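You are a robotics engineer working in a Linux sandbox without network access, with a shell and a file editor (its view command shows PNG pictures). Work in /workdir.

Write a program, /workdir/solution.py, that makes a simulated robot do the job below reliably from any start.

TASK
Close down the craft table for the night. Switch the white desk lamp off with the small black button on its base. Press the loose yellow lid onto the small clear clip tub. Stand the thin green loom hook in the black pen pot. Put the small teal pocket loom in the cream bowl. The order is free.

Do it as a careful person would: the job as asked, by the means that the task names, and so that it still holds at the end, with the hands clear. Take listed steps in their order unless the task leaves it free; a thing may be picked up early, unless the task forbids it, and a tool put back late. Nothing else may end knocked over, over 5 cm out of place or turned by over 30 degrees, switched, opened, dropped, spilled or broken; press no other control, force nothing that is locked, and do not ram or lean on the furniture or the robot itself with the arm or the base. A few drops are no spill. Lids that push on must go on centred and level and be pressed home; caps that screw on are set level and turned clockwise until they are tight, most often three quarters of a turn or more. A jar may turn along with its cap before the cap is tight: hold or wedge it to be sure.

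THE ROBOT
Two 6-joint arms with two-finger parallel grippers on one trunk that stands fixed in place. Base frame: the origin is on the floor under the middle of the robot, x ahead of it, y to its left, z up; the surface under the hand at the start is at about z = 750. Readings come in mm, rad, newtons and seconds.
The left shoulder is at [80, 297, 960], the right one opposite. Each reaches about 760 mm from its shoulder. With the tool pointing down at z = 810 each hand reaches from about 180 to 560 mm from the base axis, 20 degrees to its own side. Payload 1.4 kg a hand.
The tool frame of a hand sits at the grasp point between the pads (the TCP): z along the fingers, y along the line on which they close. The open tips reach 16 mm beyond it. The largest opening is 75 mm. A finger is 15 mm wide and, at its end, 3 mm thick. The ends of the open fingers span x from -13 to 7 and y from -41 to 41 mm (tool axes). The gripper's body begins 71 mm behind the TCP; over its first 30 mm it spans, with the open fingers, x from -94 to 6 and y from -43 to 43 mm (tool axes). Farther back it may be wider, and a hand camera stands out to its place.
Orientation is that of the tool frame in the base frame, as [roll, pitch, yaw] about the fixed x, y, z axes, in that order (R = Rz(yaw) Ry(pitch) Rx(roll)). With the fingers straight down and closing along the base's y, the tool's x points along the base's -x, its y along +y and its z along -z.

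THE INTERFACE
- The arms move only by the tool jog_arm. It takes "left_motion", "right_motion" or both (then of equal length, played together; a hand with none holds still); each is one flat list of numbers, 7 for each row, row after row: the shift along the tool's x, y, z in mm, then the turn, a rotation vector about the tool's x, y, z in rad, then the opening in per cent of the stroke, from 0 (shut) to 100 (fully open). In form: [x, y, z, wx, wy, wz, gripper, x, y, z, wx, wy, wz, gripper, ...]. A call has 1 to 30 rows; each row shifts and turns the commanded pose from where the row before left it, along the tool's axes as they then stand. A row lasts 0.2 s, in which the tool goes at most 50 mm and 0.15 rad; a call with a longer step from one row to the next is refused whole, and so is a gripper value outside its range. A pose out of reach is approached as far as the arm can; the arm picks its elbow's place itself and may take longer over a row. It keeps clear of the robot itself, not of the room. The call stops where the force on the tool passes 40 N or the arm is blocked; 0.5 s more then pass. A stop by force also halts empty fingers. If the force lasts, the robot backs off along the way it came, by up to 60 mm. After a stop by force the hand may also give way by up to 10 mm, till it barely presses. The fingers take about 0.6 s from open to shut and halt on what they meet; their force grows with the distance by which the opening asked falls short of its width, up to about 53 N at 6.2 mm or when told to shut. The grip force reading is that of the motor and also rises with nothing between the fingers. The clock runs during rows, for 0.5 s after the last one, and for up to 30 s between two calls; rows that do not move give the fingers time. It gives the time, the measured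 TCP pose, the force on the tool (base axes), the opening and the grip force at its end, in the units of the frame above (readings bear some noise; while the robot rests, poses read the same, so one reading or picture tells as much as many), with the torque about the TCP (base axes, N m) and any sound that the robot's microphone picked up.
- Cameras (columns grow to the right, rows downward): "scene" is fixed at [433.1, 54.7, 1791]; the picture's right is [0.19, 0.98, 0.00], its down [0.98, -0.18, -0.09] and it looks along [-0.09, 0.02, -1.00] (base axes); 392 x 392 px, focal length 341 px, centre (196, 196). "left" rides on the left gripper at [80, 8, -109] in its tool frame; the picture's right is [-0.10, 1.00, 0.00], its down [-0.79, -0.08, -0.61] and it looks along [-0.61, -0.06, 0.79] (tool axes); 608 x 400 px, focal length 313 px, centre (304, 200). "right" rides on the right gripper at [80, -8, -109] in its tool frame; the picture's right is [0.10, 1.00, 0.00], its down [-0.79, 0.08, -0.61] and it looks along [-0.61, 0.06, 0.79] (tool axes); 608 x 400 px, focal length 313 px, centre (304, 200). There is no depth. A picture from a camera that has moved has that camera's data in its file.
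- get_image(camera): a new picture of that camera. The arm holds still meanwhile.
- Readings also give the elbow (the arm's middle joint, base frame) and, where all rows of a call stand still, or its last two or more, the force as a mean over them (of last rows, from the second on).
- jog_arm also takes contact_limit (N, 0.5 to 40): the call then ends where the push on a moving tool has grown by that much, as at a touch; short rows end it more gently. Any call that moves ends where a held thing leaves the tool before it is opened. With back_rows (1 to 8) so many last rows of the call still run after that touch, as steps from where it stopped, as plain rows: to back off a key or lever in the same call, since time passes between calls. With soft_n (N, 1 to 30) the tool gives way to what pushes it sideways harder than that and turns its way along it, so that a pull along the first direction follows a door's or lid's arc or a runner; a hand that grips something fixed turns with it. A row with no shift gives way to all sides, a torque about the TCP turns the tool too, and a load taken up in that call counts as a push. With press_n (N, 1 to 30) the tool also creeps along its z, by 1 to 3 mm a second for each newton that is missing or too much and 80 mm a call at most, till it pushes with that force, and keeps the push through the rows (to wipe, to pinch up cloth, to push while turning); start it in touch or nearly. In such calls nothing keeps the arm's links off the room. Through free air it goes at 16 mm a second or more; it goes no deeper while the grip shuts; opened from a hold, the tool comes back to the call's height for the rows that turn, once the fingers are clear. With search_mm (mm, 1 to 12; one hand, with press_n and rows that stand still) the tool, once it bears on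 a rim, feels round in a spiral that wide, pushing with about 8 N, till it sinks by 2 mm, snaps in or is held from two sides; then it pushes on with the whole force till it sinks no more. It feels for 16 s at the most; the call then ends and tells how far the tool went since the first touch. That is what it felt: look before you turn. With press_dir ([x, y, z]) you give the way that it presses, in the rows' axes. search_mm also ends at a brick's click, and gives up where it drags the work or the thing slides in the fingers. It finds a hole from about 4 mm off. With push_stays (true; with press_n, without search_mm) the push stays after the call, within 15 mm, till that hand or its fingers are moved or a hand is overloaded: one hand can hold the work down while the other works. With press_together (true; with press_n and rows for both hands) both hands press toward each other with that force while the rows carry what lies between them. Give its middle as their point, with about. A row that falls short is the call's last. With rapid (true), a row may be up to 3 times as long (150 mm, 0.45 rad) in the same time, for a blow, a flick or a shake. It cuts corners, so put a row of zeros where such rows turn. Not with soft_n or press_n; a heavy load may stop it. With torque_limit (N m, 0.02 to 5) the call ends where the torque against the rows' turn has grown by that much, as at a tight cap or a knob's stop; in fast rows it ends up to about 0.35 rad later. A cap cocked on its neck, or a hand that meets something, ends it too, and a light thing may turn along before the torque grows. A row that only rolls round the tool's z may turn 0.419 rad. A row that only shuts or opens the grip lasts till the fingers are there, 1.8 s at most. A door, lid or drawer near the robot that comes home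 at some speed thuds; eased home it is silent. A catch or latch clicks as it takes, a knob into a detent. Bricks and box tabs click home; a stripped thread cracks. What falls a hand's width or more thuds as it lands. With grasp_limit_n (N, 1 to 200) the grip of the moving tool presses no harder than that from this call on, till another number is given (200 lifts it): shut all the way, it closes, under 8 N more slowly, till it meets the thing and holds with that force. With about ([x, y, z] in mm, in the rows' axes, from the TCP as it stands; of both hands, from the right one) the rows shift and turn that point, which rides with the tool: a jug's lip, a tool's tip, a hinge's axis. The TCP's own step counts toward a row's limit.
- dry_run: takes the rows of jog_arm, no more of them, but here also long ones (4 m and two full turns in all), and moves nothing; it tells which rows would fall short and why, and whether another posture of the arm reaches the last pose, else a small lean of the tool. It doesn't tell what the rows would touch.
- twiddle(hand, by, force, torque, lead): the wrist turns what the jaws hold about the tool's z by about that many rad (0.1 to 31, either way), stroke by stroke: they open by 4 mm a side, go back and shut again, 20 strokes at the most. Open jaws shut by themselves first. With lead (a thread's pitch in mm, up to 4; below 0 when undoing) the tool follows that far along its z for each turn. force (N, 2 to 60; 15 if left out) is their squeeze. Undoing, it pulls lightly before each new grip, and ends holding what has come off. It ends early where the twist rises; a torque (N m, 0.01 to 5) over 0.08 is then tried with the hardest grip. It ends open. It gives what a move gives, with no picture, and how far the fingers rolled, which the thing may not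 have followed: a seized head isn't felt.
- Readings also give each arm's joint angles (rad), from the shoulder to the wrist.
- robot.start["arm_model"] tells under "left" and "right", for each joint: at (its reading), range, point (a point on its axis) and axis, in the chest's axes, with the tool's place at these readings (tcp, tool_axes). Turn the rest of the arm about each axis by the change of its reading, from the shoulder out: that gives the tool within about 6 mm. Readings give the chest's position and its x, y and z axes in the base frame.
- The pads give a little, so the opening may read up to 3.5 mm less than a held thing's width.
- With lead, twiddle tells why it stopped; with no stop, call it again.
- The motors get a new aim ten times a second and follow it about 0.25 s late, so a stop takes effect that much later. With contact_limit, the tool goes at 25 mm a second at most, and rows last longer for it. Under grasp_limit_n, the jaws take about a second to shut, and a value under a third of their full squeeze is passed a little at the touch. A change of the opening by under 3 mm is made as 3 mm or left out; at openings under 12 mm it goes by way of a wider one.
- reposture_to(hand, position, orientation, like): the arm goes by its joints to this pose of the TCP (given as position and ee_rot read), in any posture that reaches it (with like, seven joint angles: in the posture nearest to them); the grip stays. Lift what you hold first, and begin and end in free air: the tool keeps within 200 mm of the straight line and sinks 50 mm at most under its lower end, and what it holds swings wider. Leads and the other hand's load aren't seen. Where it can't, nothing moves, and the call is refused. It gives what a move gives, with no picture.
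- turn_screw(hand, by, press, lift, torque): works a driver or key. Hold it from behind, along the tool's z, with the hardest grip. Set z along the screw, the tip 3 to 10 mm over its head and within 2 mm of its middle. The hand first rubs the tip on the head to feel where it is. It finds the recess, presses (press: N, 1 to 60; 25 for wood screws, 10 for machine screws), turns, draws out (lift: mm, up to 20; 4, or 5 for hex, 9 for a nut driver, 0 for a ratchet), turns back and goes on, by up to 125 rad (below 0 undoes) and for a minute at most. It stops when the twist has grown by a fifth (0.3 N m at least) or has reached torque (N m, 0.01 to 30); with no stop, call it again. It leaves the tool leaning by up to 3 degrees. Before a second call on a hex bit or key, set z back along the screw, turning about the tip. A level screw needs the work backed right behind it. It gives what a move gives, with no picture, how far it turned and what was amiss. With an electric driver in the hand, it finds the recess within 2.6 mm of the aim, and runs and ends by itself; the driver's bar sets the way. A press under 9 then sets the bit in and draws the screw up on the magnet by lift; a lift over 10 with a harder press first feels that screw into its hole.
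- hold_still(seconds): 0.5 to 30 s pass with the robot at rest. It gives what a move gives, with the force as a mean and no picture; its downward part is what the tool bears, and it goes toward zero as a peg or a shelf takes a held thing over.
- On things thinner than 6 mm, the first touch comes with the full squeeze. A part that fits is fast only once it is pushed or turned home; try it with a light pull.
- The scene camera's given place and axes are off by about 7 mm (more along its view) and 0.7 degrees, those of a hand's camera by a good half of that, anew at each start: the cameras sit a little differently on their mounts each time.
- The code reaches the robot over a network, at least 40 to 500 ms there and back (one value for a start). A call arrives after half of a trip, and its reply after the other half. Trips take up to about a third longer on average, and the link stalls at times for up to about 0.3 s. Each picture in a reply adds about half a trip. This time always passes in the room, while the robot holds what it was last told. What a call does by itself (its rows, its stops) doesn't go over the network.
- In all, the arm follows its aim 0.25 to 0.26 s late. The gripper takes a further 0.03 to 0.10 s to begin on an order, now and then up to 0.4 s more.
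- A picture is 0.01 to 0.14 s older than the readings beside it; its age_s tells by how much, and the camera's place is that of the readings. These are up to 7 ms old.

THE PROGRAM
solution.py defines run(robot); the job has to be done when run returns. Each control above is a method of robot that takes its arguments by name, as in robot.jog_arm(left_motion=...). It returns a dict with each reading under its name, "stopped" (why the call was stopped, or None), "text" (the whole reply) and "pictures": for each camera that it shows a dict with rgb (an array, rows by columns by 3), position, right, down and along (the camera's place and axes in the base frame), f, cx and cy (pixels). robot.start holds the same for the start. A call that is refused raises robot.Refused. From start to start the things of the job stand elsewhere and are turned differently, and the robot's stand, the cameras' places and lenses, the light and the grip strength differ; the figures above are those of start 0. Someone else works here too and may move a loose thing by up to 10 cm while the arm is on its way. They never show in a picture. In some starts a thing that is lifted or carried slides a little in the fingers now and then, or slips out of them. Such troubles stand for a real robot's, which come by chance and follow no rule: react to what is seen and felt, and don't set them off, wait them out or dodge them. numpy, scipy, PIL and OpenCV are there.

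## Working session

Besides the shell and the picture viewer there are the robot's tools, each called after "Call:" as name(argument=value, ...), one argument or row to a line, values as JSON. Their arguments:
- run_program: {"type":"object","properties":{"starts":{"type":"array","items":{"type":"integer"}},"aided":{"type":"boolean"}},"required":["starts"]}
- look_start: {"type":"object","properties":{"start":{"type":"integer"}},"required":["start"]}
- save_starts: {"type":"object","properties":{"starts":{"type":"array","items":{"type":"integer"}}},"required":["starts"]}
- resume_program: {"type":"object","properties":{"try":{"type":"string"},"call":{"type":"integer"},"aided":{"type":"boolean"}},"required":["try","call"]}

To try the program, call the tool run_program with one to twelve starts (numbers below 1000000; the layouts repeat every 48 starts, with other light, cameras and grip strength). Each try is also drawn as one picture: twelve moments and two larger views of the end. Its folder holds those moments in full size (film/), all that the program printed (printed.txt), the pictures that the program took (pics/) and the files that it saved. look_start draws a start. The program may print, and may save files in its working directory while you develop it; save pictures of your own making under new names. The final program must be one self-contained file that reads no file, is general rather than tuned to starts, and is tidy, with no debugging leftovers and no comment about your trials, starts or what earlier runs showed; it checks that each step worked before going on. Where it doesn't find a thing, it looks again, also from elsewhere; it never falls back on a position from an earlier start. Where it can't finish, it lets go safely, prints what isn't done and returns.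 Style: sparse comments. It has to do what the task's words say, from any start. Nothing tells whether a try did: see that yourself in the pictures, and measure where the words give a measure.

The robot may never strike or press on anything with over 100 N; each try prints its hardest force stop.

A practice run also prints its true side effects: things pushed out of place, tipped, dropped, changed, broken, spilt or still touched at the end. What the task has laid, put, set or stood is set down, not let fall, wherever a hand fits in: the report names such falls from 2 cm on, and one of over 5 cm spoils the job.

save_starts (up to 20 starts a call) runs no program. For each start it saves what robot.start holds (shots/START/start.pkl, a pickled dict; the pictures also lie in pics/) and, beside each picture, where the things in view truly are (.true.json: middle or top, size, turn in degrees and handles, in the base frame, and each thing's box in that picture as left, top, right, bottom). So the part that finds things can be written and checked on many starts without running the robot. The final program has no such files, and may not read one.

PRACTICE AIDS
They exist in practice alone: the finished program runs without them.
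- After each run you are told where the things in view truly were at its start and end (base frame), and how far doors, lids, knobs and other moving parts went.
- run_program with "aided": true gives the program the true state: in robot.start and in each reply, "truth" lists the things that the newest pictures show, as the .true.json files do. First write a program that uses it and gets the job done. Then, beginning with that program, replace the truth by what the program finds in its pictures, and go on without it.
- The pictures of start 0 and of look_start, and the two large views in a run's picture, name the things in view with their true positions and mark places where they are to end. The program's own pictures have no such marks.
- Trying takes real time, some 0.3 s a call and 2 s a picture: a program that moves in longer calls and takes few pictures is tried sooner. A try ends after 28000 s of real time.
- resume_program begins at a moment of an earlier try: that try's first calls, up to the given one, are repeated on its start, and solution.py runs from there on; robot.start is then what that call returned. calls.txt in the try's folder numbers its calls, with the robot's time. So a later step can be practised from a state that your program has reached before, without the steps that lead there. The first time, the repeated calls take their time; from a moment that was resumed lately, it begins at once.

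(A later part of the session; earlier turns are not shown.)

Call:
run_program(
  starts=[100,127,97,101,105,99,102,104,106,107,108,109],
)

```text
start 100: the program ran to its end; ended at 400 s after 214 calls; force stops 0; side effects: none; picture: runs/037_start100/film.png
truly, at the start (base frame, mm): clip tub middle [551.0, 231.0, 765.0], turned 44.0 degrees; spare loom hook middle [308.0, 131.0, 753.0], turned 169.0 degrees; pen pot top [537.0, -105.0, 754.0], turned -164.0 degrees; pocket loom middle [623.0, 165.0, 761.0], turned -132.0 degrees; sorting bowl top [716.0, -25.0, 757.0], turned -46.0 degrees; pen middle [509.0, -112.0, 825.0], turned 18.0 degrees; pen middle [515.0, -86.0, 825.0], turned -44.0 degrees; box lid middle [361.0, 757.0, 957.0], turned -37.0 degrees; pencil middle [529.0, -137.0, 839.0], turned 77.0 degrees; gift box middle [361.0, 757.0, 908.0], turned -37.0 degrees; pencil middle [544.0, -74.0, 839.0], turned -101.0 degrees; marker pen middle [553.0, -103.0, 821.0], turned -57.0 degrees; pen middle [557.0, -125.0, 825.0], turned 132.0 degrees; pen pot middle [537.0, -105.0, 799.0], turned -164.0 degrees; top right chest drawer middle [333.0, 808.0, 735.0], slid to 0.0 (shut 0.0, open 343.0)
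truly, at the end (base frame, mm): spare loom hook middle [543.0, -93.0, 810.0], turned -146.0 degrees; pen pot top [537.0, -105.0, 754.0], turned -164.0 degrees; pocket loom middle [709.0, -24.0, 776.0], turned 150.0 degrees; sorting bowl top [712.0, -26.0, 757.0], turned -48.0 degrees; lid middle [551.0, 232.0, 778.0], turned -69.0 degrees; pencil middle [529.0, -137.0, 839.0], turned 77.0 degrees; pen middle [509.0, -113.0, 825.0], turned 24.0 degrees; pen middle [515.0, -86.0, 825.0], turned -44.0 degrees; pen middle [557.0, -125.0, 825.0], turned 132.0 degrees; box lid middle [361.0, 757.0, 957.0], turned -37.0 degrees; gift box middle [361.0, 757.0, 908.0], turned -37.0 degrees; marker pen middle [553.0, -103.0, 821.0], turned -57.0 degrees; pen pot middle [537.0, -105.0, 799.0], turned -164.0 degrees; pencil middle [544.0, -74.0, 839.0], turned -101.0 degrees
truly, parts that move: top right chest drawer slides from 0 (shut) to 343 (open) mm: 0 at the start, 0 to 0 on the way, 0 at the end; band drawer slides from 0 (shut) to 280 (open) mm: 0 at the start, 0 to 0 on the way, 0 at the end; desk lamp switch slides from 0 (shut) to 2 (open) mm: -0 at the start, -0 to 0.7 on the way, -0 at the end
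All done.

start 127: the program ran to its end; ended at 638 s after 308 calls; force stops 0; side effects: none; picture: runs/037_start127/film.png
truly, at the start (base frame, mm): desk lamp switch middle [768.0, 392.0, 772.0], slid to -0.0 (shut 0.0, open 2.0); clip tub middle [382.0, 325.0, 765.0], turned 39.0 degrees; spare loom hook middle [401.0, 94.0, 753.0], turned 78.0 degrees; pen pot top [479.0, -21.0, 754.0], turned -142.0 degrees; pocket loom middle [623.0, 155.0, 761.0], turned 101.0 degrees; sorting bowl top [610.0, -134.0, 757.0], turned -49.0 degrees; pen middle [452.0, -11.0, 825.0], turned -22.0 degrees; pen middle [457.0, -38.0, 825.0], turned 40.0 degrees; pencil middle [474.0, 10.0, 839.0], turned -80.0 degrees; pencil middle [484.0, -53.0, 839.0], turned 99.0 degrees; marker pen middle [494.0, -12.0, 821.0], turned -35.0 degrees; pen middle [505.0, -32.0, 825.0], turned 154.0 degrees; pen pot middle [479.0, -21.0, 799.0], turned -142.0 degrees; box lid middle [360.0, 757.0, 957.0], turned -37.0 degrees; gift box middle [360.0, 757.0, 908.0], turned -37.0 degrees; top right chest drawer middle [333.0, 809.0, 735.0], slid to 0.0 (shut 0.0, open 343.0)
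truly, at the end (base frame, mm): spare loom hook middle [482.0, -26.0, 806.0], turned -176.0 degrees; pen pot top [479.0, -21.0, 754.0], turned -142.0 degrees; pocket loom middle [612.0, -133.0, 776.0], turned -164.0 degrees; sorting bowl top [610.0, -134.0, 757.0], turned -49.0 degrees; lid middle [385.0, 324.0, 778.0], turned -53.0 degrees; pencil middle [484.0, -53.0, 839.0], turned 99.0 degrees; pen middle [457.0, -38.0, 825.0], turned 40.0 degrees; box lid middle [360.0, 757.0, 957.0], turned -37.0 degrees; gift box middle [360.0, 757.0, 908.0], turned -37.0 degrees; pen middle [452.0, -11.0, 825.0], turned -22.0 degrees; pencil middle [474.0, 10.0, 839.0], turned -80.0 degrees; pen middle [505.0, -32.0, 825.0], turned 154.0 degrees
truly, parts that move: desk lamp switch slides from 0 (shut) to 2 (open) mm: -0 at the start, -0 to 1.5 on the way, -0 at the end; top right chest drawer slides from 0 (shut) to 343 (open) mm: 0 at the start, 0 to 0 on the way, 0 at the end; band drawer slides from 0 (shut) to 280 (open) mm: 0 at the start, 0 to 0 on the way, 0 at the end
Setback: the loom has been moved.
Setback: the loom is not where it was.
Setback: the fingers did not get down beside the loom.
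All done.

start 97: the program ran to its end; ended at 372 s after 197 calls; force stops 0; side effects: none; picture: runs/037_start97/film.png
truly, at the start (base frame, mm): desk lamp switch middle [720.0, 133.0, 772.0], slid to -0.0 (shut 0.0, open 2.0); clip tub middle [432.0, 327.0, 765.0], turned 140.0 degrees; spare loom hook middle [244.0, 306.0, 753.0], turned -166.0 degrees; pen pot top [358.0, -38.0, 754.0], turned -1.0 degrees; pocket loom middle [369.0, 69.0, 761.0], turned -33.0 degrees; sorting bowl top [336.0, -151.0, 757.0], turned 92.0 degrees; kitchen scale middle [300.0, -600.0, 759.0], turned -90.0 degrees; pencil middle [374.0, -10.0, 839.0], turned -120.0 degrees; pen middle [345.0, -13.0, 825.0], turned -65.0 degrees; loose blue loom band middle [465.0, -550.0, 751.0]; loose blue loom band middle [444.0, -571.0, 751.0]; loom hook middle [538.0, -392.0, 753.0], turned 48.0 degrees; sorting bowl middle [336.0, -151.0, 769.0], turned 92.0 degrees; loose blue loom band middle [467.0, -569.0, 752.0]; lid middle [540.0, 200.0, 755.0], turned -90.0 degrees; marker pen middle [341.0, -36.0, 821.0], turned 106.0 degrees
truly, at the end (base frame, mm): spare loom hook middle [378.0, -47.0, 815.0], turned 153.0 degrees; pen pot top [358.0, -38.0, 754.0], turned -1.0 degrees; pocket loom middle [336.0, -151.0, 775.0], turned -164.0 degrees; sorting bowl top [336.0, -151.0, 757.0], turned 92.0 degrees; lid middle [434.0, 328.0, 778.0], turned -92.0 degrees; sorting bowl middle [336.0, -151.0, 769.0], turned 92.0 degrees; kitchen scale middle [300.0, -600.0, 759.0], turned -90.0 degrees; pencil middle [342.0, -66.0, 839.0], turned 62.0 degrees; pen middle [373.0, -62.0, 825.0], turned 119.0 degrees; loom hook middle [538.0, -392.0, 753.0], turned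 48.0 degrees; kitchen scale tare button middle [214.0, -655.0, 769.0], slid to -0.0 (shut 0.0, open 2.0); marker pen middle [341.0, -36.0, 821.0], turned 106.0 degrees; pen middle [386.0, -39.0, 825.0], turned -175.0 degrees; pen middle [345.0, -13.0, 825.0], turned -65.0 degrees; pen pot middle [358.0, -38.0, 799.0], turned -1.0 degrees; pencil middle [374.0, -10.0, 839.0], turned -120.0 degrees
truly, parts that move: desk lamp switch slides from 0 (shut) to 2 (open) mm: -0 at the start, -0 to 1 on the way, -0 at the end; kitchen scale tare button slides from 0 (shut) to 2 (open) mm: -0 at the start, -0 to -0 on the way, -0 at the end
All done.

start 101: the program ran to its end; ended at 401 s after 223 calls; force stops 0; side effects: none; picture: runs/037_start101/film.png
truly, at the start (base frame, mm): desk lamp switch middle [720.0, 134.0, 772.0], slid to -0.0 (shut 0.0, open 2.0); clip tub middle [461.0, 95.0, 765.0], turned 127.0 degrees; spare loom hook middle [251.0, 245.0, 753.0], turned 74.0 degrees; pen pot top [297.0, -16.0, 754.0], turned -55.0 degrees; pocket loom middle [371.0, 126.0, 761.0], turned -58.0 degrees; sorting bowl top [363.0, -209.0, 757.0], turned 27.0 degrees; pencil middle [265.0, -20.0, 839.0], turned 8.0 degrees; pen middle [286.0, -43.0, 825.0], turned 65.0 degrees; pencil middle [329.0, -13.0, 839.0], turned -174.0 degrees; pen middle [313.0, -39.0, 825.0], turned 127.0 degrees; pen middle [309.0, 9.0, 825.0], turned -119.0 degrees; marker pen middle [289.0, -1.0, 821.0], turned 52.0 degrees; pen pot middle [297.0, -16.0, 799.0], turned -55.0 degrees; sorting bowl middle [363.0, -209.0, 769.0], turned 27.0 degrees; lid middle [540.0, 200.0, 755.0], turned -90.0 degrees
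truly, at the end (base frame, mm): clip tub middle [463.0, 93.0, 765.0], turned 127.0 degrees; spare loom hook middle [303.0, -36.0, 814.0], turned 112.0 degrees; pen pot top [297.0, -16.0, 754.0], turned -55.0 degrees; pocket loom middle [362.0, -209.0, 776.0], turned -164.0 degrees; sorting bowl top [363.0, -209.0, 757.0], turned 27.0 degrees; sorting bowl middle [363.0, -209.0, 769.0], turned 27.0 degrees; kitchen scale middle [300.0, -600.0, 759.0], turned -90.0 degrees; pen middle [286.0, -43.0, 825.0], turned 65.0 degrees; pen middle [313.0, -39.0, 825.0], turned 129.0 degrees; kitchen scale tare button middle [214.0, -655.0, 769.0], slid to -0.0 (shut 0.0, open 2.0); pencil middle [265.0, -20.0, 839.0], turned 8.0 degrees; loom hook middle [538.0, -392.0, 753.0], turned 48.0 degrees; pencil middle [329.0, -13.0, 839.0], turned -174.0 degrees; pen middle [309.0, 9.0, 825.0], turned -119.0 degrees; marker pen middle [289.0, -1.0, 821.0], turned 52.0 degrees; pen pot middle [297.0, -16.0, 799.0], turned -55.0 degrees
truly, parts that move: desk lamp switch slides from 0 (shut) to 2 (open) mm: -0 at the start, -0 to 1 on the way, -0 at the end; kitchen scale tare button slides from 0 (shut) to 2 (open) mm: -0 at the start, -0 to -0 on the way, -0 at the end
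Setback: the loom is not in the fingers as it should be.
All done.

start 105: the program ran to its end; ended at 410 s after 241 calls; force stops 0; side effects: none; picture: runs/037_start105/film.png
truly, at the start (base frame, mm): desk lamp switch middle [670.0, 133.0, 772.0], slid to -0.0 (shut 0.0, open 2.0); clip tub middle [294.0, 331.0, 765.0], turned 9.0 degrees; spare loom hook middle [242.0, 212.0, 753.0], turned -162.0 degrees; pen pot top [239.0, 80.0, 754.0], turned 20.0 degrees; pocket loom middle [339.0, 63.0, 761.0], turned 82.0 degrees; sorting bowl top [342.0, -204.0, 757.0], turned 134.0 degrees; pencil middle [245.0, 111.0, 839.0], turned -99.0 degrees; pen middle [266.0, 88.0, 825.0], turned -158.0 degrees; C-clip middle [303.0, 320.0, 755.0], turned -162.0 degrees; C-clip middle [289.0, 318.0, 755.0], turned 104.0 degrees; pen middle [218.0, 99.0, 825.0], turned -44.0 degrees; C-clip middle [307.0, 333.0, 755.0], turned -42.0 degrees; C-clip middle [299.0, 343.0, 755.0], turned -177.0 degrees; pen middle [262.0, 62.0, 825.0], turned 140.0 degrees; marker pen middle [223.0, 76.0, 821.0], turned 126.0 degrees; loom hook middle [488.0, -392.0, 753.0], turned 48.0 degrees
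truly, at the end (base frame, mm): desk lamp switch middle [670.0, 133.0, 772.0], slid to -0.0 (shut 0.0, open 2.0); spare loom hook middle [248.0, 81.0, 809.0], turned 163.0 degrees; pen pot top [239.0, 80.0, 754.0], turned 20.0 degrees; pocket loom middle [342.0, -204.0, 776.0], turned 15.0 degrees; sorting bowl top [342.0, -204.0, 757.0], turned 134.0 degrees; lid middle [284.0, 329.0, 778.0], turned -32.0 degrees; pencil middle [245.0, 111.0, 839.0], turned -99.0 degrees; sorting bowl middle [342.0, -204.0, 769.0], turned 134.0 degrees; pen middle [218.0, 99.0, 825.0], turned -44.0 degrees; pen middle [266.0, 89.0, 825.0], turned -156.0 degrees; kitchen scale middle [250.0, -600.0, 759.0], turned -90.0 degrees; marker pen middle [222.0, 76.0, 821.0], turned 121.0 degrees; loom hook middle [488.0, -392.0, 753.0], turned 48.0 degrees; pen middle [262.0, 62.0, 825.0], turned 140.0 degrees; pen pot middle [239.0, 80.0, 799.0], turned 20.0 degrees; pencil middle [234.0, 48.0, 839.0], turned 82.0 degrees
truly, parts that move: desk lamp switch slides from 0 (shut) to 2 (open) mm: -0 at the start, -0 to 0.2 on the way, -0 at the end
All done.

start 99: the program ran to its end; ended at 491 s after 231 calls; force stops 0; side effects: desk lamp tipped; desk lamp was pushed out of place; picture: runs/037_start99/film.png
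truly, at the start (base frame, mm): desk lamp switch middle [720.0, 33.0, 772.0], slid to -0.0 (shut 0.0, open 2.0); clip tub middle [330.0, 194.0, 765.0], turned 122.0 degrees; spare loom hook middle [206.0, 19.0, 753.0], turned 91.0 degrees; pen pot top [326.0, 14.0, 754.0], turned -135.0 degrees; pocket loom middle [458.0, 22.0, 761.0], turned -9.0 degrees; sorting bowl top [249.0, -147.0, 757.0], turned -148.0 degrees; pencil middle [335.0, -17.0, 839.0], turned 106.0 degrees; pen middle [305.0, -5.0, 825.0], turned 47.0 degrees; pen middle [298.0, 20.0, 825.0], turned -15.0 degrees; pencil middle [317.0, 45.0, 839.0], turned -73.0 degrees; pen middle [353.0, 6.0, 825.0], turned 161.0 degrees; marker pen middle [339.0, 24.0, 821.0], turned -28.0 degrees; pen pot middle [326.0, 14.0, 799.0], turned -135.0 degrees; sorting bowl middle [249.0, -147.0, 769.0], turned -148.0 degrees; lid middle [540.0, 100.0, 755.0], turned -90.0 degrees
truly, at the end (base frame, mm): desk lamp switch middle [691.0, 77.0, 810.0], slid to -0.0 (shut 0.0, open 2.0); spare loom hook middle [327.0, 27.0, 810.0], turned -116.0 degrees; pocket loom middle [250.0, -147.0, 776.0], turned -59.0 degrees; sorting bowl top [249.0, -147.0, 757.0], turned -148.0 degrees; lid middle [331.0, 193.0, 778.0], turned -93.0 degrees; sorting bowl middle [249.0, -147.0, 769.0], turned -148.0 degrees; pencil middle [317.0, 45.0, 839.0], turned -73.0 degrees; pen middle [298.0, 20.0, 825.0], turned -15.0 degrees; pencil middle [335.0, -17.0, 839.0], turned 106.0 degrees; marker pen middle [339.0, 24.0, 821.0], turned -28.0 degrees; pen middle [305.0, -5.0, 825.0], turned 47.0 degrees; loom hook middle [538.0, -492.0, 753.0], turned 48.0 degrees; pen middle [353.0, 6.0, 825.0], turned 161.0 degrees; kitchen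 scale middle [300.0, -700.0, 759.0], turned -90.0 degrees; pen pot middle [326.0, 14.0, 799.0], turned -135.0 degrees
truly, parts that move: desk lamp switch slides from 0 (shut) to 2 (open) mm: -0 at the start, -0 to 1.3 on the way, -0 at the end
Setback: the loom is not in the fingers as it should be.
All done.

start 102: the program ran to its end; ended at 353 s after 203 calls; force stops 0; side effects: none; picture: runs/037_start102/film.png
truly, at the start (base frame, mm): desk lamp switch middle [720.0, 84.0, 772.0], slid to -0.0 (shut 0.0, open 2.0); clip tub middle [350.0, 110.0, 765.0], turned -24.0 degrees; spare loom hook middle [240.0, 103.0, 753.0], turned 51.0 degrees; pen pot top [226.0, -80.0, 754.0], turned -151.0 degrees; pocket loom middle [485.0, 19.0, 761.0], turned -46.0 degrees; sorting bowl top [418.0, -199.0, 757.0], turned 135.0 degrees; pencil middle [226.0, -48.0, 839.0], turned -88.0 degrees; pencil middle [226.0, -112.0, 839.0], turned 90.0 degrees; pen middle [250.0, -95.0, 825.0], turned 145.0 degrees; marker pen middle [242.0, -74.0, 821.0], turned -44.0 degrees; pen middle [201.0, -66.0, 825.0], turned -31.0 degrees; pen middle [201.0, -93.0, 825.0], turned 31.0 degrees; pen pot middle [226.0, -80.0, 799.0], turned -151.0 degrees; C-clip middle [348.0, 123.0, 755.0], turned 43.0 degrees; C-clip middle [338.0, 115.0, 755.0], turned -142.0 degrees; C-clip middle [361.0, 118.0, 755.0], turned 151.0 degrees
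truly, at the end (base frame, mm): spare loom hook middle [223.0, -71.0, 807.0], turned -144.0 degrees; pocket loom middle [419.0, -200.0, 776.0], turned -60.0 degrees; sorting bowl top [418.0, -200.0, 757.0], turned 136.0 degrees; pencil middle [226.0, -112.0, 839.0], turned 90.0 degrees; pen middle [250.0, -95.0, 825.0], turned 145.0 degrees; pen middle [201.0, -93.0, 825.0], turned 31.0 degrees; sorting bowl middle [418.0, -200.0, 769.0], turned 136.0 degrees; marker pen middle [242.0, -74.0, 821.0], turned -44.0 degrees; lid middle [351.0, 109.0, 778.0], turned -120.0 degrees; pen middle [201.0, -66.0, 825.0], turned -31.0 degrees; pen pot middle [226.0, -80.0, 799.0], turned -151.0 degrees; pencil middle [226.0, -48.0, 839.0], turned -88.0 degrees; kitchen scale middle [300.0, -650.0, 759.0], turned -90.0 degrees; loom hook middle [538.0, -442.0, 753.0], turned 48.0 degrees; blue band on the pegs middle [645.0, -391.0, 767.0]; unfinished fishtail bracelet middle [634.0, -421.0, 754.0]
truly, parts that move: desk lamp switch slides from 0 (shut) to 2 (open) mm: -0 at the start, -0 to 1 on the way, -0 at the end
All done.

start 104: the program ran to its end; ended at 363 s after 206 calls; force stops 0; side effects: none; picture: runs/037_start104/film.png
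truly, at the start (base frame, mm): desk lamp switch middle [770.0, -117.0, 772.0], slid to -0.0 (shut 0.0, open 2.0); clip tub middle [505.0, 114.0, 765.0], turned 59.0 degrees; spare loom hook middle [329.0, -16.0, 753.0], turned 4.0 degrees; pocket loom middle [441.0, -195.0, 761.0], turned -116.0 degrees; sorting bowl top [364.0, -438.0, 757.0], turned -104.0 degrees; pencil middle [261.0, -194.0, 839.0], turned 100.0 degrees; pen middle [282.0, -173.0, 825.0], turned 155.0 degrees; pencil middle [251.0, -131.0, 839.0], turned -79.0 degrees; pen middle [233.0, -179.0, 825.0], turned 41.0 degrees; marker pen middle [270.0, -153.0, 821.0], turned -35.0 degrees; pen middle [229.0, -153.0, 825.0], turned -21.0 degrees; pen pot middle [256.0, -162.0, 799.0], turned -141.0 degrees; sorting bowl middle [364.0, -438.0, 769.0], turned -104.0 degrees; band drawer middle [392.0, -220.0, 651.0], slid to 0.0 (shut 0.0, open 280.0); lid middle [590.0, -50.0, 755.0], turned -90.0 degrees
truly, at the end (base frame, mm): desk lamp switch middle [770.0, -117.0, 772.0], slid to -0.0 (shut 0.0, open 2.0); spare loom hook middle [258.0, -167.0, 806.0], turned -176.0 degrees; pen pot top [256.0, -162.0, 754.0], turned -141.0 degrees; pocket loom middle [364.0, -438.0, 776.0], turned 165.0 degrees; sorting bowl top [364.0, -438.0, 757.0], turned -104.0 degrees; pencil middle [261.0, -194.0, 839.0], turned 99.0 degrees; pen middle [233.0, -179.0, 825.0], turned 41.0 degrees; pen middle [282.0, -174.0, 825.0], turned 149.0 degrees; sorting bowl middle [364.0, -438.0, 769.0], turned -104.0 degrees; pen middle [229.0, -153.0, 825.0], turned -21.0 degrees; marker pen middle [270.0, -152.0, 822.0], turned -80.0 degrees; pencil middle [251.0, -131.0, 839.0], turned -79.0 degrees; pen pot middle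 [256.0, -162.0, 799.0], turned -141.0 degrees; lid middle [503.0, 112.0, 778.0], turned -67.0 degrees
truly, parts that move: desk lamp switch slides from 0 (shut) to 2 (open) mm: -0 at the start, -0 to -0 on the way, -0 at the end; band drawer slides from 0 (shut) to 280 (open) mm: 0 at the start, 0 to 0 on the way, 0 at the end
All done.

start 106: the program ran to its end; ended at 409 s after 219 calls; force stops 0; side effects: none; picture: runs/037_start106/film.png
truly, at the start (base frame, mm): desk lamp switch middle [720.0, 133.0, 772.0], slid to -0.0 (shut 0.0, open 2.0); clip tub middle [477.0, 306.0, 765.0], turned -83.0 degrees; spare loom hook middle [272.0, 263.0, 753.0], turned 138.0 degrees; pen pot top [344.0, 92.0, 754.0], turned 82.0 degrees; pocket loom middle [468.0, 72.0, 761.0], turned 87.0 degrees; sorting bowl top [404.0, -154.0, 757.0], turned 87.0 degrees; pencil middle [319.0, 112.0, 839.0], turned -37.0 degrees; pen middle [318.0, 82.0, 825.0], turned 18.0 degrees; pencil middle [369.0, 73.0, 839.0], turned 144.0 degrees; marker pen middle [339.0, 76.0, 821.0], turned -172.0 degrees; pen middle [349.0, 120.0, 825.0], turned -96.0 degrees; pen middle [370.0, 104.0, 825.0], turned -158.0 degrees; pen pot middle [344.0, 92.0, 799.0], turned 82.0 degrees; sorting bowl middle [404.0, -154.0, 769.0], turned 87.0 degrees; lid middle [540.0, 200.0, 755.0], turned -90.0 degrees
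truly, at the end (base frame, mm): spare loom hook middle [351.0, 81.0, 810.0], turned 102.0 degrees; pocket loom middle [406.0, -154.0, 776.0], turned 15.0 degrees; sorting bowl top [404.0, -154.0, 757.0], turned 88.0 degrees; pencil middle [319.0, 112.0, 839.0], turned -37.0 degrees; pen middle [349.0, 120.0, 825.0], turned -96.0 degrees; lid middle [478.0, 306.0, 778.0], turned -83.0 degrees; pen middle [370.0, 104.0, 825.0], turned -158.0 degrees; pen middle [318.0, 82.0, 825.0], turned 18.0 degrees; kitchen scale middle [300.0, -600.0, 759.0], turned -90.0 degrees; sorting bowl middle [404.0, -154.0, 769.0], turned 88.0 degrees; marker pen middle [339.0, 76.0, 821.0], turned -171.0 degrees; pencil middle [369.0, 73.0, 839.0], turned 144.0 degrees; pen pot middle [344.0, 92.0, 799.0], turned 82.0 degrees; loom hook middle [538.0, -392.0, 753.0], turned 48.0 degrees; kitchen scale tare button middle [214.0, -655.0, 769.0], slid to -0.0 (shut 0.0, open 2.0); unfinished fishtail bracelet middle [634.0, -371.0, 754.0]
truly, parts that move: desk lamp switch slides from 0 (shut) to 2 (open) mm: -0 at the start, -0 to 0.7 on the way, -0 at the end; kitchen scale tare button slides from 0 (shut) to 2 (open) mm: -0 at the start, -0 to -0 on the way, -0 at the end
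All done.

start 107: the program ran to its end; ended at 358 s after 194 calls; force stops 0; side effects: none; picture: runs/037_start107/film.png
truly, at the start (base frame, mm): desk lamp switch middle [720.0, 133.0, 772.0], slid to -0.0 (shut 0.0, open 2.0); clip tub middle [447.0, 286.0, 765.0], turned -25.0 degrees; spare loom hook middle [269.0, 200.0, 753.0], turned 161.0 degrees; pocket loom middle [441.0, 89.0, 761.0], turned 141.0 degrees; sorting bowl top [340.0, -189.0, 757.0], turned -62.0 degrees; pencil middle [237.0, 57.0, 839.0], turned 39.0 degrees; pen middle [265.0, 49.0, 825.0], turned 94.0 degrees; marker pen middle [277.0, 69.0, 821.0], turned -95.0 degrees; pencil middle [287.0, 97.0, 839.0], turned -139.0 degrees; pen middle [236.0, 88.0, 825.0], turned -20.0 degrees; pen middle [257.0, 105.0, 825.0], turned -82.0 degrees; pen pot middle [262.0, 77.0, 799.0], turned 158.0 degrees; sorting bowl middle [340.0, -189.0, 769.0], turned -62.0 degrees; lid middle [540.0, 200.0, 755.0], turned -90.0 degrees
truly, at the end (base frame, mm): desk lamp switch middle [720.0, 133.0, 772.0], slid to -0.0 (shut 0.0, open 2.0); clip tub middle [446.0, 286.0, 765.0], turned -25.0 degrees; spare loom hook middle [267.0, 85.0, 807.0], turned 166.0 degrees; pen pot top [262.0, 77.0, 754.0], turned 158.0 degrees; pocket loom middle [340.0, -190.0, 776.0], turned 121.0 degrees; sorting bowl top [340.0, -189.0, 757.0], turned -62.0 degrees; sorting bowl middle [340.0, -189.0, 769.0], turned -62.0 degrees; lid middle [446.0, 286.0, 778.0], turned -85.0 degrees; pen middle [257.0, 105.0, 825.0], turned -82.0 degrees; pencil middle [287.0, 97.0, 839.0], turned -139.0 degrees; pen middle [236.0, 88.0, 825.0], turned -20.0 degrees; kitchen scale middle [300.0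, -600.0, 759.0], turned -90.0 degrees; pencil middle [237.0, 57.0, 839.0], turned 39.0 degrees; marker pen middle [277.0, 69.0, 821.0], turned -95.0 degrees; pen pot middle [262.0, 77.0, 799.0], turned 158.0 degrees; pen middle [265.0, 49.0, 825.0], turned 94.0 degrees
truly, parts that move: desk lamp switch slides from 0 (shut) to 2 (open) mm: -0 at the start, -0 to 1.4 on the way, -0 at the end
All done.

start 108: the program ran to its end; ended at 433 s after 214 calls; force stops 0; side effects: none; picture: runs/037_start108/film.png
truly, at the start (base frame, mm): desk lamp switch middle [720.0, 84.0, 772.0], slid to -0.0 (shut 0.0, open 2.0); clip tub middle [417.0, 111.0, 765.0], turned -38.0 degrees; spare loom hook middle [369.0, 189.0, 753.0], turned 180.0 degrees; pen pot top [291.0, 60.0, 754.0], turned 12.0 degrees; pocket loom middle [384.0, 34.0, 761.0], turned 177.0 degrees; sorting bowl top [413.0, -107.0, 757.0], turned 38.0 degrees; pencil middle [281.0, 30.0, 839.0], turned 74.0 degrees; pen middle [311.0, 39.0, 825.0], turned 132.0 degrees; marker pen middle [274.0, 59.0, 821.0], turned 118.0 degrees; pencil middle [301.0, 90.0, 839.0], turned -107.0 degrees; pen middle [319.0, 65.0, 825.0], turned -166.0 degrees; pen middle [273.0, 82.0, 825.0], turned -52.0 degrees; pen pot middle [291.0, 60.0, 799.0], turned 12.0 degrees; sorting bowl middle [413.0, -107.0, 769.0], turned 38.0 degrees; lid middle [540.0, 150.0, 755.0], turned -90.0 degrees
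truly, at the end (base frame, mm): clip tub middle [417.0, 111.0, 765.0], turned -39.0 degrees; spare loom hook middle [308.0, 56.0, 813.0], turned 170.0 degrees; pen pot top [291.0, 60.0, 754.0], turned 12.0 degrees; pocket loom middle [414.0, -107.0, 776.0], turned 44.0 degrees; sorting bowl top [413.0, -107.0, 757.0], turned 38.0 degrees; pencil middle [301.0, 90.0, 839.0], turned -107.0 degrees; pen middle [273.0, 82.0, 825.0], turned -52.0 degrees; pen middle [319.0, 65.0, 825.0], turned -163.0 degrees; marker pen middle [274.0, 59.0, 821.0], turned 118.0 degrees; pen pot middle [291.0, 60.0, 799.0], turned 12.0 degrees; pencil middle [281.0, 30.0, 839.0], turned 74.0 degrees; pen middle [311.0, 39.0, 825.0], turned 132.0 degrees; lid middle [417.0, 111.0, 778.0], turned -159.0 degrees; kitchen scale middle [300.0, -650.0, 759.0], turned -90.0 degrees; sorting bowl middle [413.0, -107.0, 769.0], turned 38.0 degrees; loom hook middle [538.0, -442.0, 753.0], turned 48.0 degrees
truly, parts that move: desk lamp switch slides from 0 (shut) to 2 (open) mm: -0 at the start, -0 to 0.7 on the way, -0 at the end; kitchen scale tare button slides from 0 (shut) to 2 (open) mm: -0 at the start, -0 to -0 on the way, -0 at the end
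All done.

start 109: the program ran to its end; ended at 356 s after 176 calls; force stops 0; side effects: none; picture: runs/037_start109/film.png
truly, at the start (base frame, mm): desk lamp switch middle [720.0, 83.0, 772.0], slid to -0.0 (shut 0.0, open 2.0); clip tub middle [435.0, 146.0, 765.0], turned -6.0 degrees; spare loom hook middle [234.0, 129.0, 753.0], turned -118.0 degrees; pen pot top [245.0, -121.0, 754.0], turned 163.0 degrees; pocket loom middle [374.0, 31.0, 761.0], turned 173.0 degrees; sorting bowl top [465.0, -170.0, 757.0], turned -5.0 degrees; pencil middle [268.0, -99.0, 839.0], turned -135.0 degrees; pen middle [237.0, -93.0, 825.0], turned -77.0 degrees; pencil middle [222.0, -143.0, 839.0], turned 44.0 degrees; pen middle [218.0, -112.0, 825.0], turned -15.0 degrees; pen middle [250.0, -149.0, 825.0], turned 99.0 degrees; marker pen middle [260.0, -128.0, 821.0], turned -91.0 degrees; pen pot middle [245.0, -121.0, 799.0], turned 163.0 degrees; sorting bowl middle [465.0, -170.0, 769.0], turned -5.0 degrees; lid middle [540.0, 150.0, 755.0], turned -90.0 degrees
truly, at the end (base frame, mm): desk lamp switch middle [720.0, 83.0, 772.0], slid to -0.0 (shut 0.0, open 2.0); spare loom hook middle [249.0, -134.0, 811.0], turned 136.0 degrees; pocket loom middle [466.0, -169.0, 776.0], turned -180.0 degrees; sorting bowl top [465.0, -170.0, 757.0], turned -6.0 degrees; pencil middle [222.0, -143.0, 839.0], turned 44.0 degrees; pen middle [250.0, -149.0, 825.0], turned 99.0 degrees; marker pen middle [262.0, -127.0, 822.0], turned -136.0 degrees; pen middle [218.0, -112.0, 825.0], turned -15.0 degrees; pencil middle [268.0, -99.0, 839.0], turned -135.0 degrees; pen pot middle [245.0, -121.0, 799.0], turned 163.0 degrees; pen middle [237.0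, -93.0, 825.0], turned -77.0 degrees; lid middle [437.0, 146.0, 778.0], turned -131.0 degrees; sorting bowl middle [465.0, -170.0, 769.0], turned -6.0 degrees; kitchen scale middle [300.0, -650.0, 759.0], turned -90.0 degrees; loom hook middle [538.0, -442.0, 753.0], turned 48.0 degrees; C-clip middle [513.0, -95.0, 751.0], turned -46.0 degrees
truly, parts that move: desk lamp switch slides from 0 (shut) to 2 (open) mm: -0 at the start, -0 to 0.8 on the way, -0 at the end; band box lid turns from 0 (shut) to 115 (open) degrees: 115 at the start, 115 to 115 on the way, 115 at the end; kitchen scale tare button slides from 0 (shut) to 2 (open) mm: -0 at the start, -0 to -0 on the way, -0 at the end
Setback: the loom has been moved.
All done.
```

```bash
cd /workdir; ls; ls runs | tail -15; cat runs/037_start99/log.txt | cut -c1-220 | head -150
```

```text
build.sh
dev
pics
runs
shots
solution.py
src
start0
036_start52
036_start53
036_start57
037_start100
037_start101
037_start102
037_start104
037_start105
037_start106
037_start107
037_start108
037_start109
037_start127
037_start97
037_start99
begin() #0
 pic 0 left ties 0 slack [0. 0. 0. 0. 0. 0.]
 pic 1 right ties 1 slack [ 0. -0. -0. -0. -0. -0.]
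 sweep(dict_values([<<run_path>.Arm object at 0x7ff9617bd7f0>, <<run_path>.Arm object at 0x7ff9617ec410>]), [[200, -5, -6, 0, 0], [250, -8, 8, 12, 35], [330, -5, 32, 0, -20], [370, -35, 35, -12, 0], [330, -38, 12, 12, -3
  mv#1 r t3 [ 251.2 -361.5  986.5] F [ 4.1 -1.5  2.8] o75.1 g0 lag [-10  -9  15  -3  -3 -11]
  mv#2 l t5 [258.5 281.2 984.4] F [ 3.9 -1.9  1.8] o75.1 g0 lag [-10  -3   0   0  -8 -12]
  pic 2 left ties 2 slack [ 0.1  0.  -0.  -0.1 -0.  -0.1]
  mv#4 l t8 [308.3 265.3 986.4] F [2.2 0.7 0.4] o75.1 g0 lag [ -3  -6  -2  -4  -8 -13]
  pic 3 left ties 3 slack [-0.1 -0.  -0.1 -0.   0.2  0. ]
  mv#6 l t12 [389.  273.  984.4] F [2.3 0.7 2.6] o75.1 g0 lag [ 1 -7  8 -5  9  9]
  pic 4 left ties 2 slack [ 0.1  0.1 -0.  -0.1 -0.3 -0.1]
  mv#8 l t16 [362.3  86.4 984. ] F [-1.3  3.6 -2.2] o75.1 g0 lag [ -1   7  -6  -7   6 -12]
  pic 5 left ties 4 slack [ 0.1  0.   0.1  0.2  0.2 -0.2]
  mv#10 l t20 [319.9  98.  984.2] F [-4.5  1.5 -2.9] o75.1 g0 lag [ -4   9 -11   4  -6   5]
  pic 6 left ties 5 slack [ 0.2  0.3  0.2  0.2  0.8 -0.3]
  mv#12 l t24 [260.9 119.6 985.3] F [ 2.5 -0.8  0.4] o75.1 g0 lag [  5 -10   4   1  10  -7]
  pic 7 left ties 5 slack [ 0.3  0.5  0.1 -0.8  0.1 -0.2]
  mv#14 l t28 [196.7  44.5 984.2] F [-1.   4.7 -2.1] o75.1 g0 lag [ 4  5 -7 -3  7  3]
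  pic 8 left ties 5 slack [ 0.2  0.2  0.2 -0.1 -0.1 -0.2]
  mv#16 l t32 [252.5 360.3 986. ] F [5.3 0.1 3. ] o75.1 g0 lag [ -8 -12  14  -3  -5  -9]
  mv#17 r t34 [ 258.5 -283.3  983.1] F [-2.1 -1.9 -1. ] o75.1 g0 lag [ 3  6 -9  7 -5  2]
  pic 9 right ties 3 slack [-0.1 -0.3 -0.3 -0.  -0.3  0.1]
  mv#19 r t38 [ 304.8 -265.   984.9] F [ 0.2 -0.5 -0.2] o75.1 g0 lag [ -1  -1  -3  -4 -10 -12]
  pic 10 right ties 3 slack [-0.1 -0.2 -0.2 -0.2  0.8 -0.2]
  mv#21 r t42 [ 390.5 -271.   985.6] F [1.5 0.9 1.8] o75.1 g0 lag [-3 -6  4 -7  5  6]
  pic 11 right ties 5 slack [ 0.1  0.   0.   0.1 -0.1 -0.1]
  mv#23 r t46 [363.7 -87.5 986. ] F [-0.2 -0.7  1.7] o75.1 g0 lag [ -2   5  -3 -10   1  -5]
  pic 12 right ties 4 slack [-0.  -0.1 -0.1 -0.  -0.5 -0.1]
  mv#25 r t50 [320.2 -96.7 985. ] F [-4.4 -1.3 -2.9] o75.1 g0 lag [ -5  14 -11   8  -7   6]
  pic 13 right ties 6 slack [ 0.  -0.2  0.4  0.6  0.8 -0.8]
  mv#27 r t54 [ 262.  -118.6  985.4] F [-1.8 -2.9 -2.7] o75.1 g0 lag [ 2 -7 -5  8  4 -9]
  pic 14 right ties 6 slack [ 0.   0.1 -0.1 -0.7  0.1  0.2]
  mv#29 r t58 [192.8 -44.5 985.3] F [-0.4 -1.9 -1.3] o75.1 g0 lag [-4  8 -3 -6  7 -1]
  pic 15 right ties 6 slack [ 0.1  0.5  0.1  0.4 -0.1 -0.2]
  => [view, view, view, view, view] 93.0s
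 sweep([], [[400, -56, 24, -10, -30], [420, -47, 34, 12, 30], [410, -40, 22, 0, 0], [430, -30, 36, -8, -35], [410, -20, 24, 10, 30]]) #30
  => [] 0.0s
 survey_scene() #30
  park_both() #30
   mv#31 r t74 [ 253.2 -364.4  985.2] F [2.  0.5 1. ] o75.1 g0 lag [ 4 -9 11  2 -3 -1]
  => view 8.4s
 hints([view, view, view, view, view], pot) #32
  => [[344.08  21.77], [778.55 597.49], [296.5   24.51]] 3.0s
 measure([view, view, view, view, view], pot, [344.08  21.77]) #32
  => [333.2   13.94 346.21  22.86 321.41  55.39 344.98 -27.51] 0.9s
 hints([view, view, view, view, view], lamp) #32
  => [[780.96  38.2 ], [121.63  47.02], [ 253.35 -137.51]] 15.0s
 measure([view, view, view, view, view], lamp, [780.96  38.2 ]) #32
  => [725.9   33.76   0.08] 1.6s
 hints([view, view, view, view, view], bowl) #32
  => [[ 256.27 -147.06]] 8.9s
 measure([view, view, view, view, view], bowl, [ 256.27 -147.06]) #32
  => [ 256.8  -146.89    0.  ] 1.4s
 hints([view, view, view, view, view], tub) #32
  => [[337.55 193.86], [ 280.44 -147.12], [ 226.15 -402.56]] 10.1s
 measure([view, view, view, view, view], tub, [337.55 193.86]) #32
  => [337.65 194.03   0.  ] 3.5s
 hints([view, view, view, view, view], lid) #32
  measure([view, view, view, view, view], lid, None) #32
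   => [547.94 100.04  -0.3 ] 0.9s
  => [[547.94 100.04], [546.58  99.94], [499.    99.69], [586.  126.5]] 1.4s
 measure([view, view, view, view, view], lid, [547.94 100.04]) #32
  => [547.94 100.04  -0.3 ] 1.4s
 hints([view, view, view, view, view], loom) #32
  measure([view, view, view, view, view], loom, None) #32
   => [465.65  22.22  -0.16] 1.9s
  => [[465.65  22.22], [463.73  21.19], [511.    18.96], [415.    23.44]] 3.0s
 measure([view, view, view, view, view], loom, [465.65  22.22]) #32
  => [465.65  22.22  -0.16] 1.9s
 hints([view, view, view, view, view], hook) #32
  measure([view, view, view, view, view], hook, None) #32
   => [214.97 -45.73   1.59] 2.2s
  => [[213.97  18.26], [214.03   8.09], [213.43  56.  ], [214.71 -40.  ]] 3.0s
 measure([view, view, view, view, view], hook, [213.97  18.26]) #32
  => [214.97 -45.73   1.59] 1.4s
switch_off() #32
 find(lamp) #32
  inspect(lamp, [779.23  38.06]) #32
   look(lamp, [779.23  38.06], []) #32
    usable_arms() #32
     => [left, right] 0.0s
    mv#33 r t94 [666.8 -36.5 869.9] F [-7.7 -4.4  0.8] o75.1 g0 lag [  2  14  -3 -15   1  -6]
    pic 16 right ties 5 slack [-0.1  0.2 -0.1 -0.4  0.  -0. ]
    => [view] 14.0s
   measure([view], lamp, [779.23  38.06]) #34
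    => [727.58  32.77   0.08] 0.0s
   => True 14.0s
 poke([727.58  32.77 775.  ], [lamp]) #34
  => [left, [716.33  37.28 785.42], R(z=[ 0.8  -0.32 -0.5 ]), [-0.   -2.97 15.7 ]] 0.0s
 mv#35 r t100 [ 252.8 -363.4  981.2] F [ 3.3 -1.   1.5] o75.1 g0 lag [ -4 -11   7   5  -2   8]
 set_grip(left, 0) #35
  mv#36 l t102 [249.2 362.1 989.7] F [2.1 1.2 0.7] o0.0 g46 lag [-5 -7 12 -4 -3 -5]
 mv#37 l t107 [ 411.1  320.5 1029.4] F [1.  0.5 1.3] o0.0 g45 lag [ -2   4  -6  -8   8 -11]
 mv#38 l t110 [473.4 167.5 815. ] F [-0.1  2.1  2. ] o0.0 g45 lag [ 5 13 -2  2 -4 -9]
 mv#39 l t113 [675.6  55.6 825.8] F [-2.3  2.4  3.7] o0.0 g46 lag [  5   7   9 -16   5  -6]
 pic 17 left ties 4 slack [-0.5 -0.2 -0.   0.2  0.2  0.4]
 measure_button(view, [727.58  32.77   0.08]) #40
  => [726.94  35.39   0.08] 0.0s
 mv#41 l t116 [718.2  35.9 798.7] F [-7.5  2.8  3.1] o0.0 g45 lag [ -4   5  11  -5 -11  -6]
 lower(left, [717.27  39.26 786.92], None) #41
  mv#42 l t118 [718.1  38.  798.1] F [ 1.3 -1.7  0.4] o0.0 g45 lag [-4  5 20 -2  2 -3]
  mv#43 l t119 [716.3  40.5 793.4] F [ 7.4 -3.3 -0.3] o0.0 g45 lag [-3 10 11 -2  3 -3]
  mv#44 l t120 [717.4  38.4 794.9] F [-8.4  4.4  3.3] o0.0 g45 lag [-2 12 -3 -4 -3 -5]
  mv#45 l t121 [717.2  39.5 793.6] F [-7.1  2.2  2.1] o0.0 g45 lag [-3 14  3 -6 -3 -5]
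  mv#46 l t123 [717.2  39.8 793.3] F [-4.3  1.4  2.5] o0.0 g45 lag [-2 16 -1 -8 -4 -5]
  mv#47 l t124 [717.5  39.5 790.2] F [-7.1  3.8  2.2] o0.0 g45 lag [ -1   9   7 -10  -5  -6]
  mv#48 l t125 [717.2  39.2 789. ] F [-4.1  1.6  1.3] o0.0 g45 lag [  1  11   6 -10   0  -5]
  mv#49 l t126 [717.1  38.4 788.9] F [-3.5  1.8  1.4] o0.0 g45 lag [-1 13  3 -4 -1 -4]
  mv#50 l t128 [716.5  39.6 785.1] F [-7.7  3.1  4.5] o0.0 g46 lag [-2 11  4 -7 -1 -5]
  => -1.81 7.5s
 press(left, [-0.   -2.97 15.7 ], arr(14,), click, 768.00) #50
  mv#51 l t129 [716.8  40.5 784.8] F [-0.1 -1.7  0.1] o0.0 g45 lag [-1 13  2  7 -3  0]
  mv#52 l t130 [716.7  40.4 784.4] F [-4.9  1.7  2. ] o0.0 g46 lag [-1 13  3  8 -2 -2]
  mv#53 l t131 [716.7  40.3 784.5] F [-3.8  1.4  2.6] o0.0 g45 lag [-1 14  4 10 -2 -1]
  mv#54 l t132 [716.5  40.1 784.5] F [-1.7  0.7  2.4] o0.0 g45 lag [-2 16  4 13 -3 -1]
  mv#55 l t133 [716.2  40.4 784.1] F [-6.7  3.   2.6] o0.0 g45 lag [-2 19  1 20 -4  0]
  mv#56 l t134 [716.1  40.  783.7] F [-7.5  3.3  4. ] o0.0 g45 lag [-2 19  9 16 -5  0]
  mv#57 l t135 [716.   40.3 783.8] F [ 1.2 -0.8  2.2] o0.0 g46 lag [-2 23  7 26 -6  2]
  mv#58 l t136 [715.9  39.9 783.2] F [-2.2  0.5  3.1] o0.0 g45 lag [-2 25 13 32 -5  4]
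  mv#59 l t137 [716.   40.6 782.8] F [ 4.9 -2.3  1.5] o0.0 g45 lag [-1 30 15 44 -5  6] >> None ['heard: click']
  mv#60 l t139 [716.3  40.2 783.2] F [-5.4  2.4  4.8] o0.0 g46 lag [ -3   6  12 -20  -4   7]
  => True 12.3s
 mv#61 l t141 [715.6  39.5 785.9] F [ 7.6 -3.6 -7.6] o0.0 g46 lag [ -2 -50   0 -21   7  -3]
 mv#62 l t143 [712.9  39.5 789.3] F [ 6.  -1.8 -8.8] o0.0 g46 lag [  3 -67 -16 -46  33 -10]
 mv#63 l t145 [710.6  40.5 792.4] F [  7.6  -1.9 -10.5] o0.0 g45 lag [  6 -94  -7 -91  43 -20]
 mv#64 l t147 [684.2  50.3 905.9] F [ 5.5 -1.9  1. ] o0.0 g45 lag [  4 -15  17 -25   2  -7]
lamp_is_off() #64
 survey_scene() #64
  park_both() #64
   mv#65 l t153 [426.1 187.4 834.9] F [ 3.6 -2.2 -1. ] o0.0 g46 lag [ -5 -14  12   4  -6   0]
   mv#66 l t156 [250.2 362.5 984.7] F [ 3.  -1.  -1.1] o0.0 g46 lag [ -3 -11  -4   2   5   1]
  => view 9.9s
 => True 10.0s
close_tub() #67
 find(tub) #67
  inspect(tub, [337.65 194.03]) #67
   look(tub, [337.65 194.03], []) #67
    usable_arms() #67
     => [left, right] 0.0s
    mv#68 l t159 [294.5 290.  924.3] F [-5.7  0.7 -2. ] o0.0 g45 lag [ 10   9  -5 -11   8   8]
    mv#69 l t161 [361.2 180.8 855.4] F [-6.8  2.7 -0.2] o0.0 g46 lag [  2   6   8 -16  -2  -5]
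    set_grip(left, 75.00) #69
     mv#70 l t162 [361.7 179.7 854.9] F [-3.1  2.  -1. ] o74.8 g0 lag [ -1   6   8 -12   0  -5]
    pic 18 left ties 6 slack [-0.6  0.3 -0.5  0.2 -0.9 -1.5]
    => [view] 5.4s
   measure([view], tub, [337.65 194.03]) #71
    => [338.09 194.82   0.  ] 0.1s
   => True 5.5s
 fetch(lid) #71
  find(lid) #71
```

```bash
cd /workdir; ls runs/037_start99 runs/037_start99/film runs/037_start99/pics; cat runs/037_start99/printed.txt | head -40; cat /tmp/t.py; cat dev/clk.py
```

```text
runs/037_start99:
calls.txt
film
film.png
log.pkl
log.txt
pics
printed.txt
solution.py

runs/037_start99/film:
00_0s.png
01_25s.png
02_46s.png
03_94s.png
04_120s.png
05_153s.png
06_178s.png
07_221s.png
08_280s.png
09_345s.png
10_413s.png
11_491s.png

runs/037_start99/pics:
000_left.json
000_left.png
000_right.json
000_right.png
000_scene.json
000_scene.png
004_left.json
004_left.png
006_left.json
006_left.png
009_left.json
009_left.png
011_left.json
011_left.png
014_left.json
014_left.png
016_left.json
016_left.png
019_left.json
019_left.png
023_right.json
023_right.png
026_right.json
026_right.png
028_right.json
028_right.png
031_right.json
031_right.png
033_right.json
033_right.png
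036_right.json
036_right.png
038_right.json
038_right.png
041_scene.json
041_scene.png
044_right.json
044_right.png
052_left.json
052_left.png
085_scene.json
085_scene.png
089_left.json
089_left.png
092_left.json
092_left.png
095_left.json
095_left.png
106_left.json
106_left.png
108_left.json
108_left.png
132_left.json
132_left.png
136_right.json
136_right.png
142_left.json
142_left.png
147_right.json
147_right.png
162_right.json
162_right.png
164_right.json
164_right.png
168_left.json
168_left.png
173_left.json
173_left.png
183_left.json
183_left.png
200_left.json
200_left.png
202_left.json
202_left.png
204_left.json
204_left.png
206_left.json
206_left.png
212_right.json
212_right.png
235_right.json
235_right.png
238_right.json
238_right.png
252_left.json
252_left.png
268_right.json
268_right.png
Setback: the loom is not in the fingers as it should be.
All done.
exec(open('dev/ld.py').read())
np.set_printoptions(precision=0)
import re
for run in sys.argv[1:]:
    D=pickle.load(open('runs/%s/log.pkl'%run,'rb')); M=D['moves']
    L=[l for l in open('runs/%s/log.txt'%run).read().split('\n')]
    k=-1; on=False; n=0
    for l in L:
        if 'mv#' in l: k+=1
        if 'measure_button' in l: on=True; n+=1
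        if l.startswith('switch_off') and n: break
        if on:
            if 'mv#' in l:
                m=M[k]; print(re.sub(r' o0.0 g\d+ lag \[.*?\]','',l.strip())[:120],'q',1e3*m[2][1:4],'ord',1e3*(m[3]-m[2])[1:4],'cmd',1e3*(m[4]-m[2])[1:4],m[6])
            else: print(l[:110])
import sys,glob,re
for pre in sys.argv[1:]:
  for d in sorted(glob.glob('runs/'+pre+'*')):
    try: L=open(d+'/log.txt').read().split('\n')
    except: continue
    for i,l in enumerate(L):
        if l.strip().startswith('poke('):
            pk=L[i+1]; tgt=None; out=[]
            for m in L[i+2:i+120]:
                if m.strip().startswith('lower('): tgt=[float(x) for x in re.findall(r'\[([^\]]*)\]',m)[0].split()]; tgt[2]-=1.5; out.append('L')
                if m.strip().startswith('press('): out.append('P')
                if m.startswith(("lamp_is_off","switch_off")): break
                if tgt and 'mv#' in m:
                    p=[float(x) for x in re.findall(r'\[([^\]]*)\]',m)[0].split()]
                    if p[2]-tgt[2]<3: out.append('%.0f,%.0f,%.1f%s'%(p[0]-tgt[0],p[1]-tgt[1],p[2]-tgt[2],'*' if 'click' in m else ''))
            print(d[5:],re.findall(r'z=\[([^\]]*)\]',pk)[0],re.findall(r'\[([^\[\]]*)\]',pk)[-1],' '.join(out))
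```

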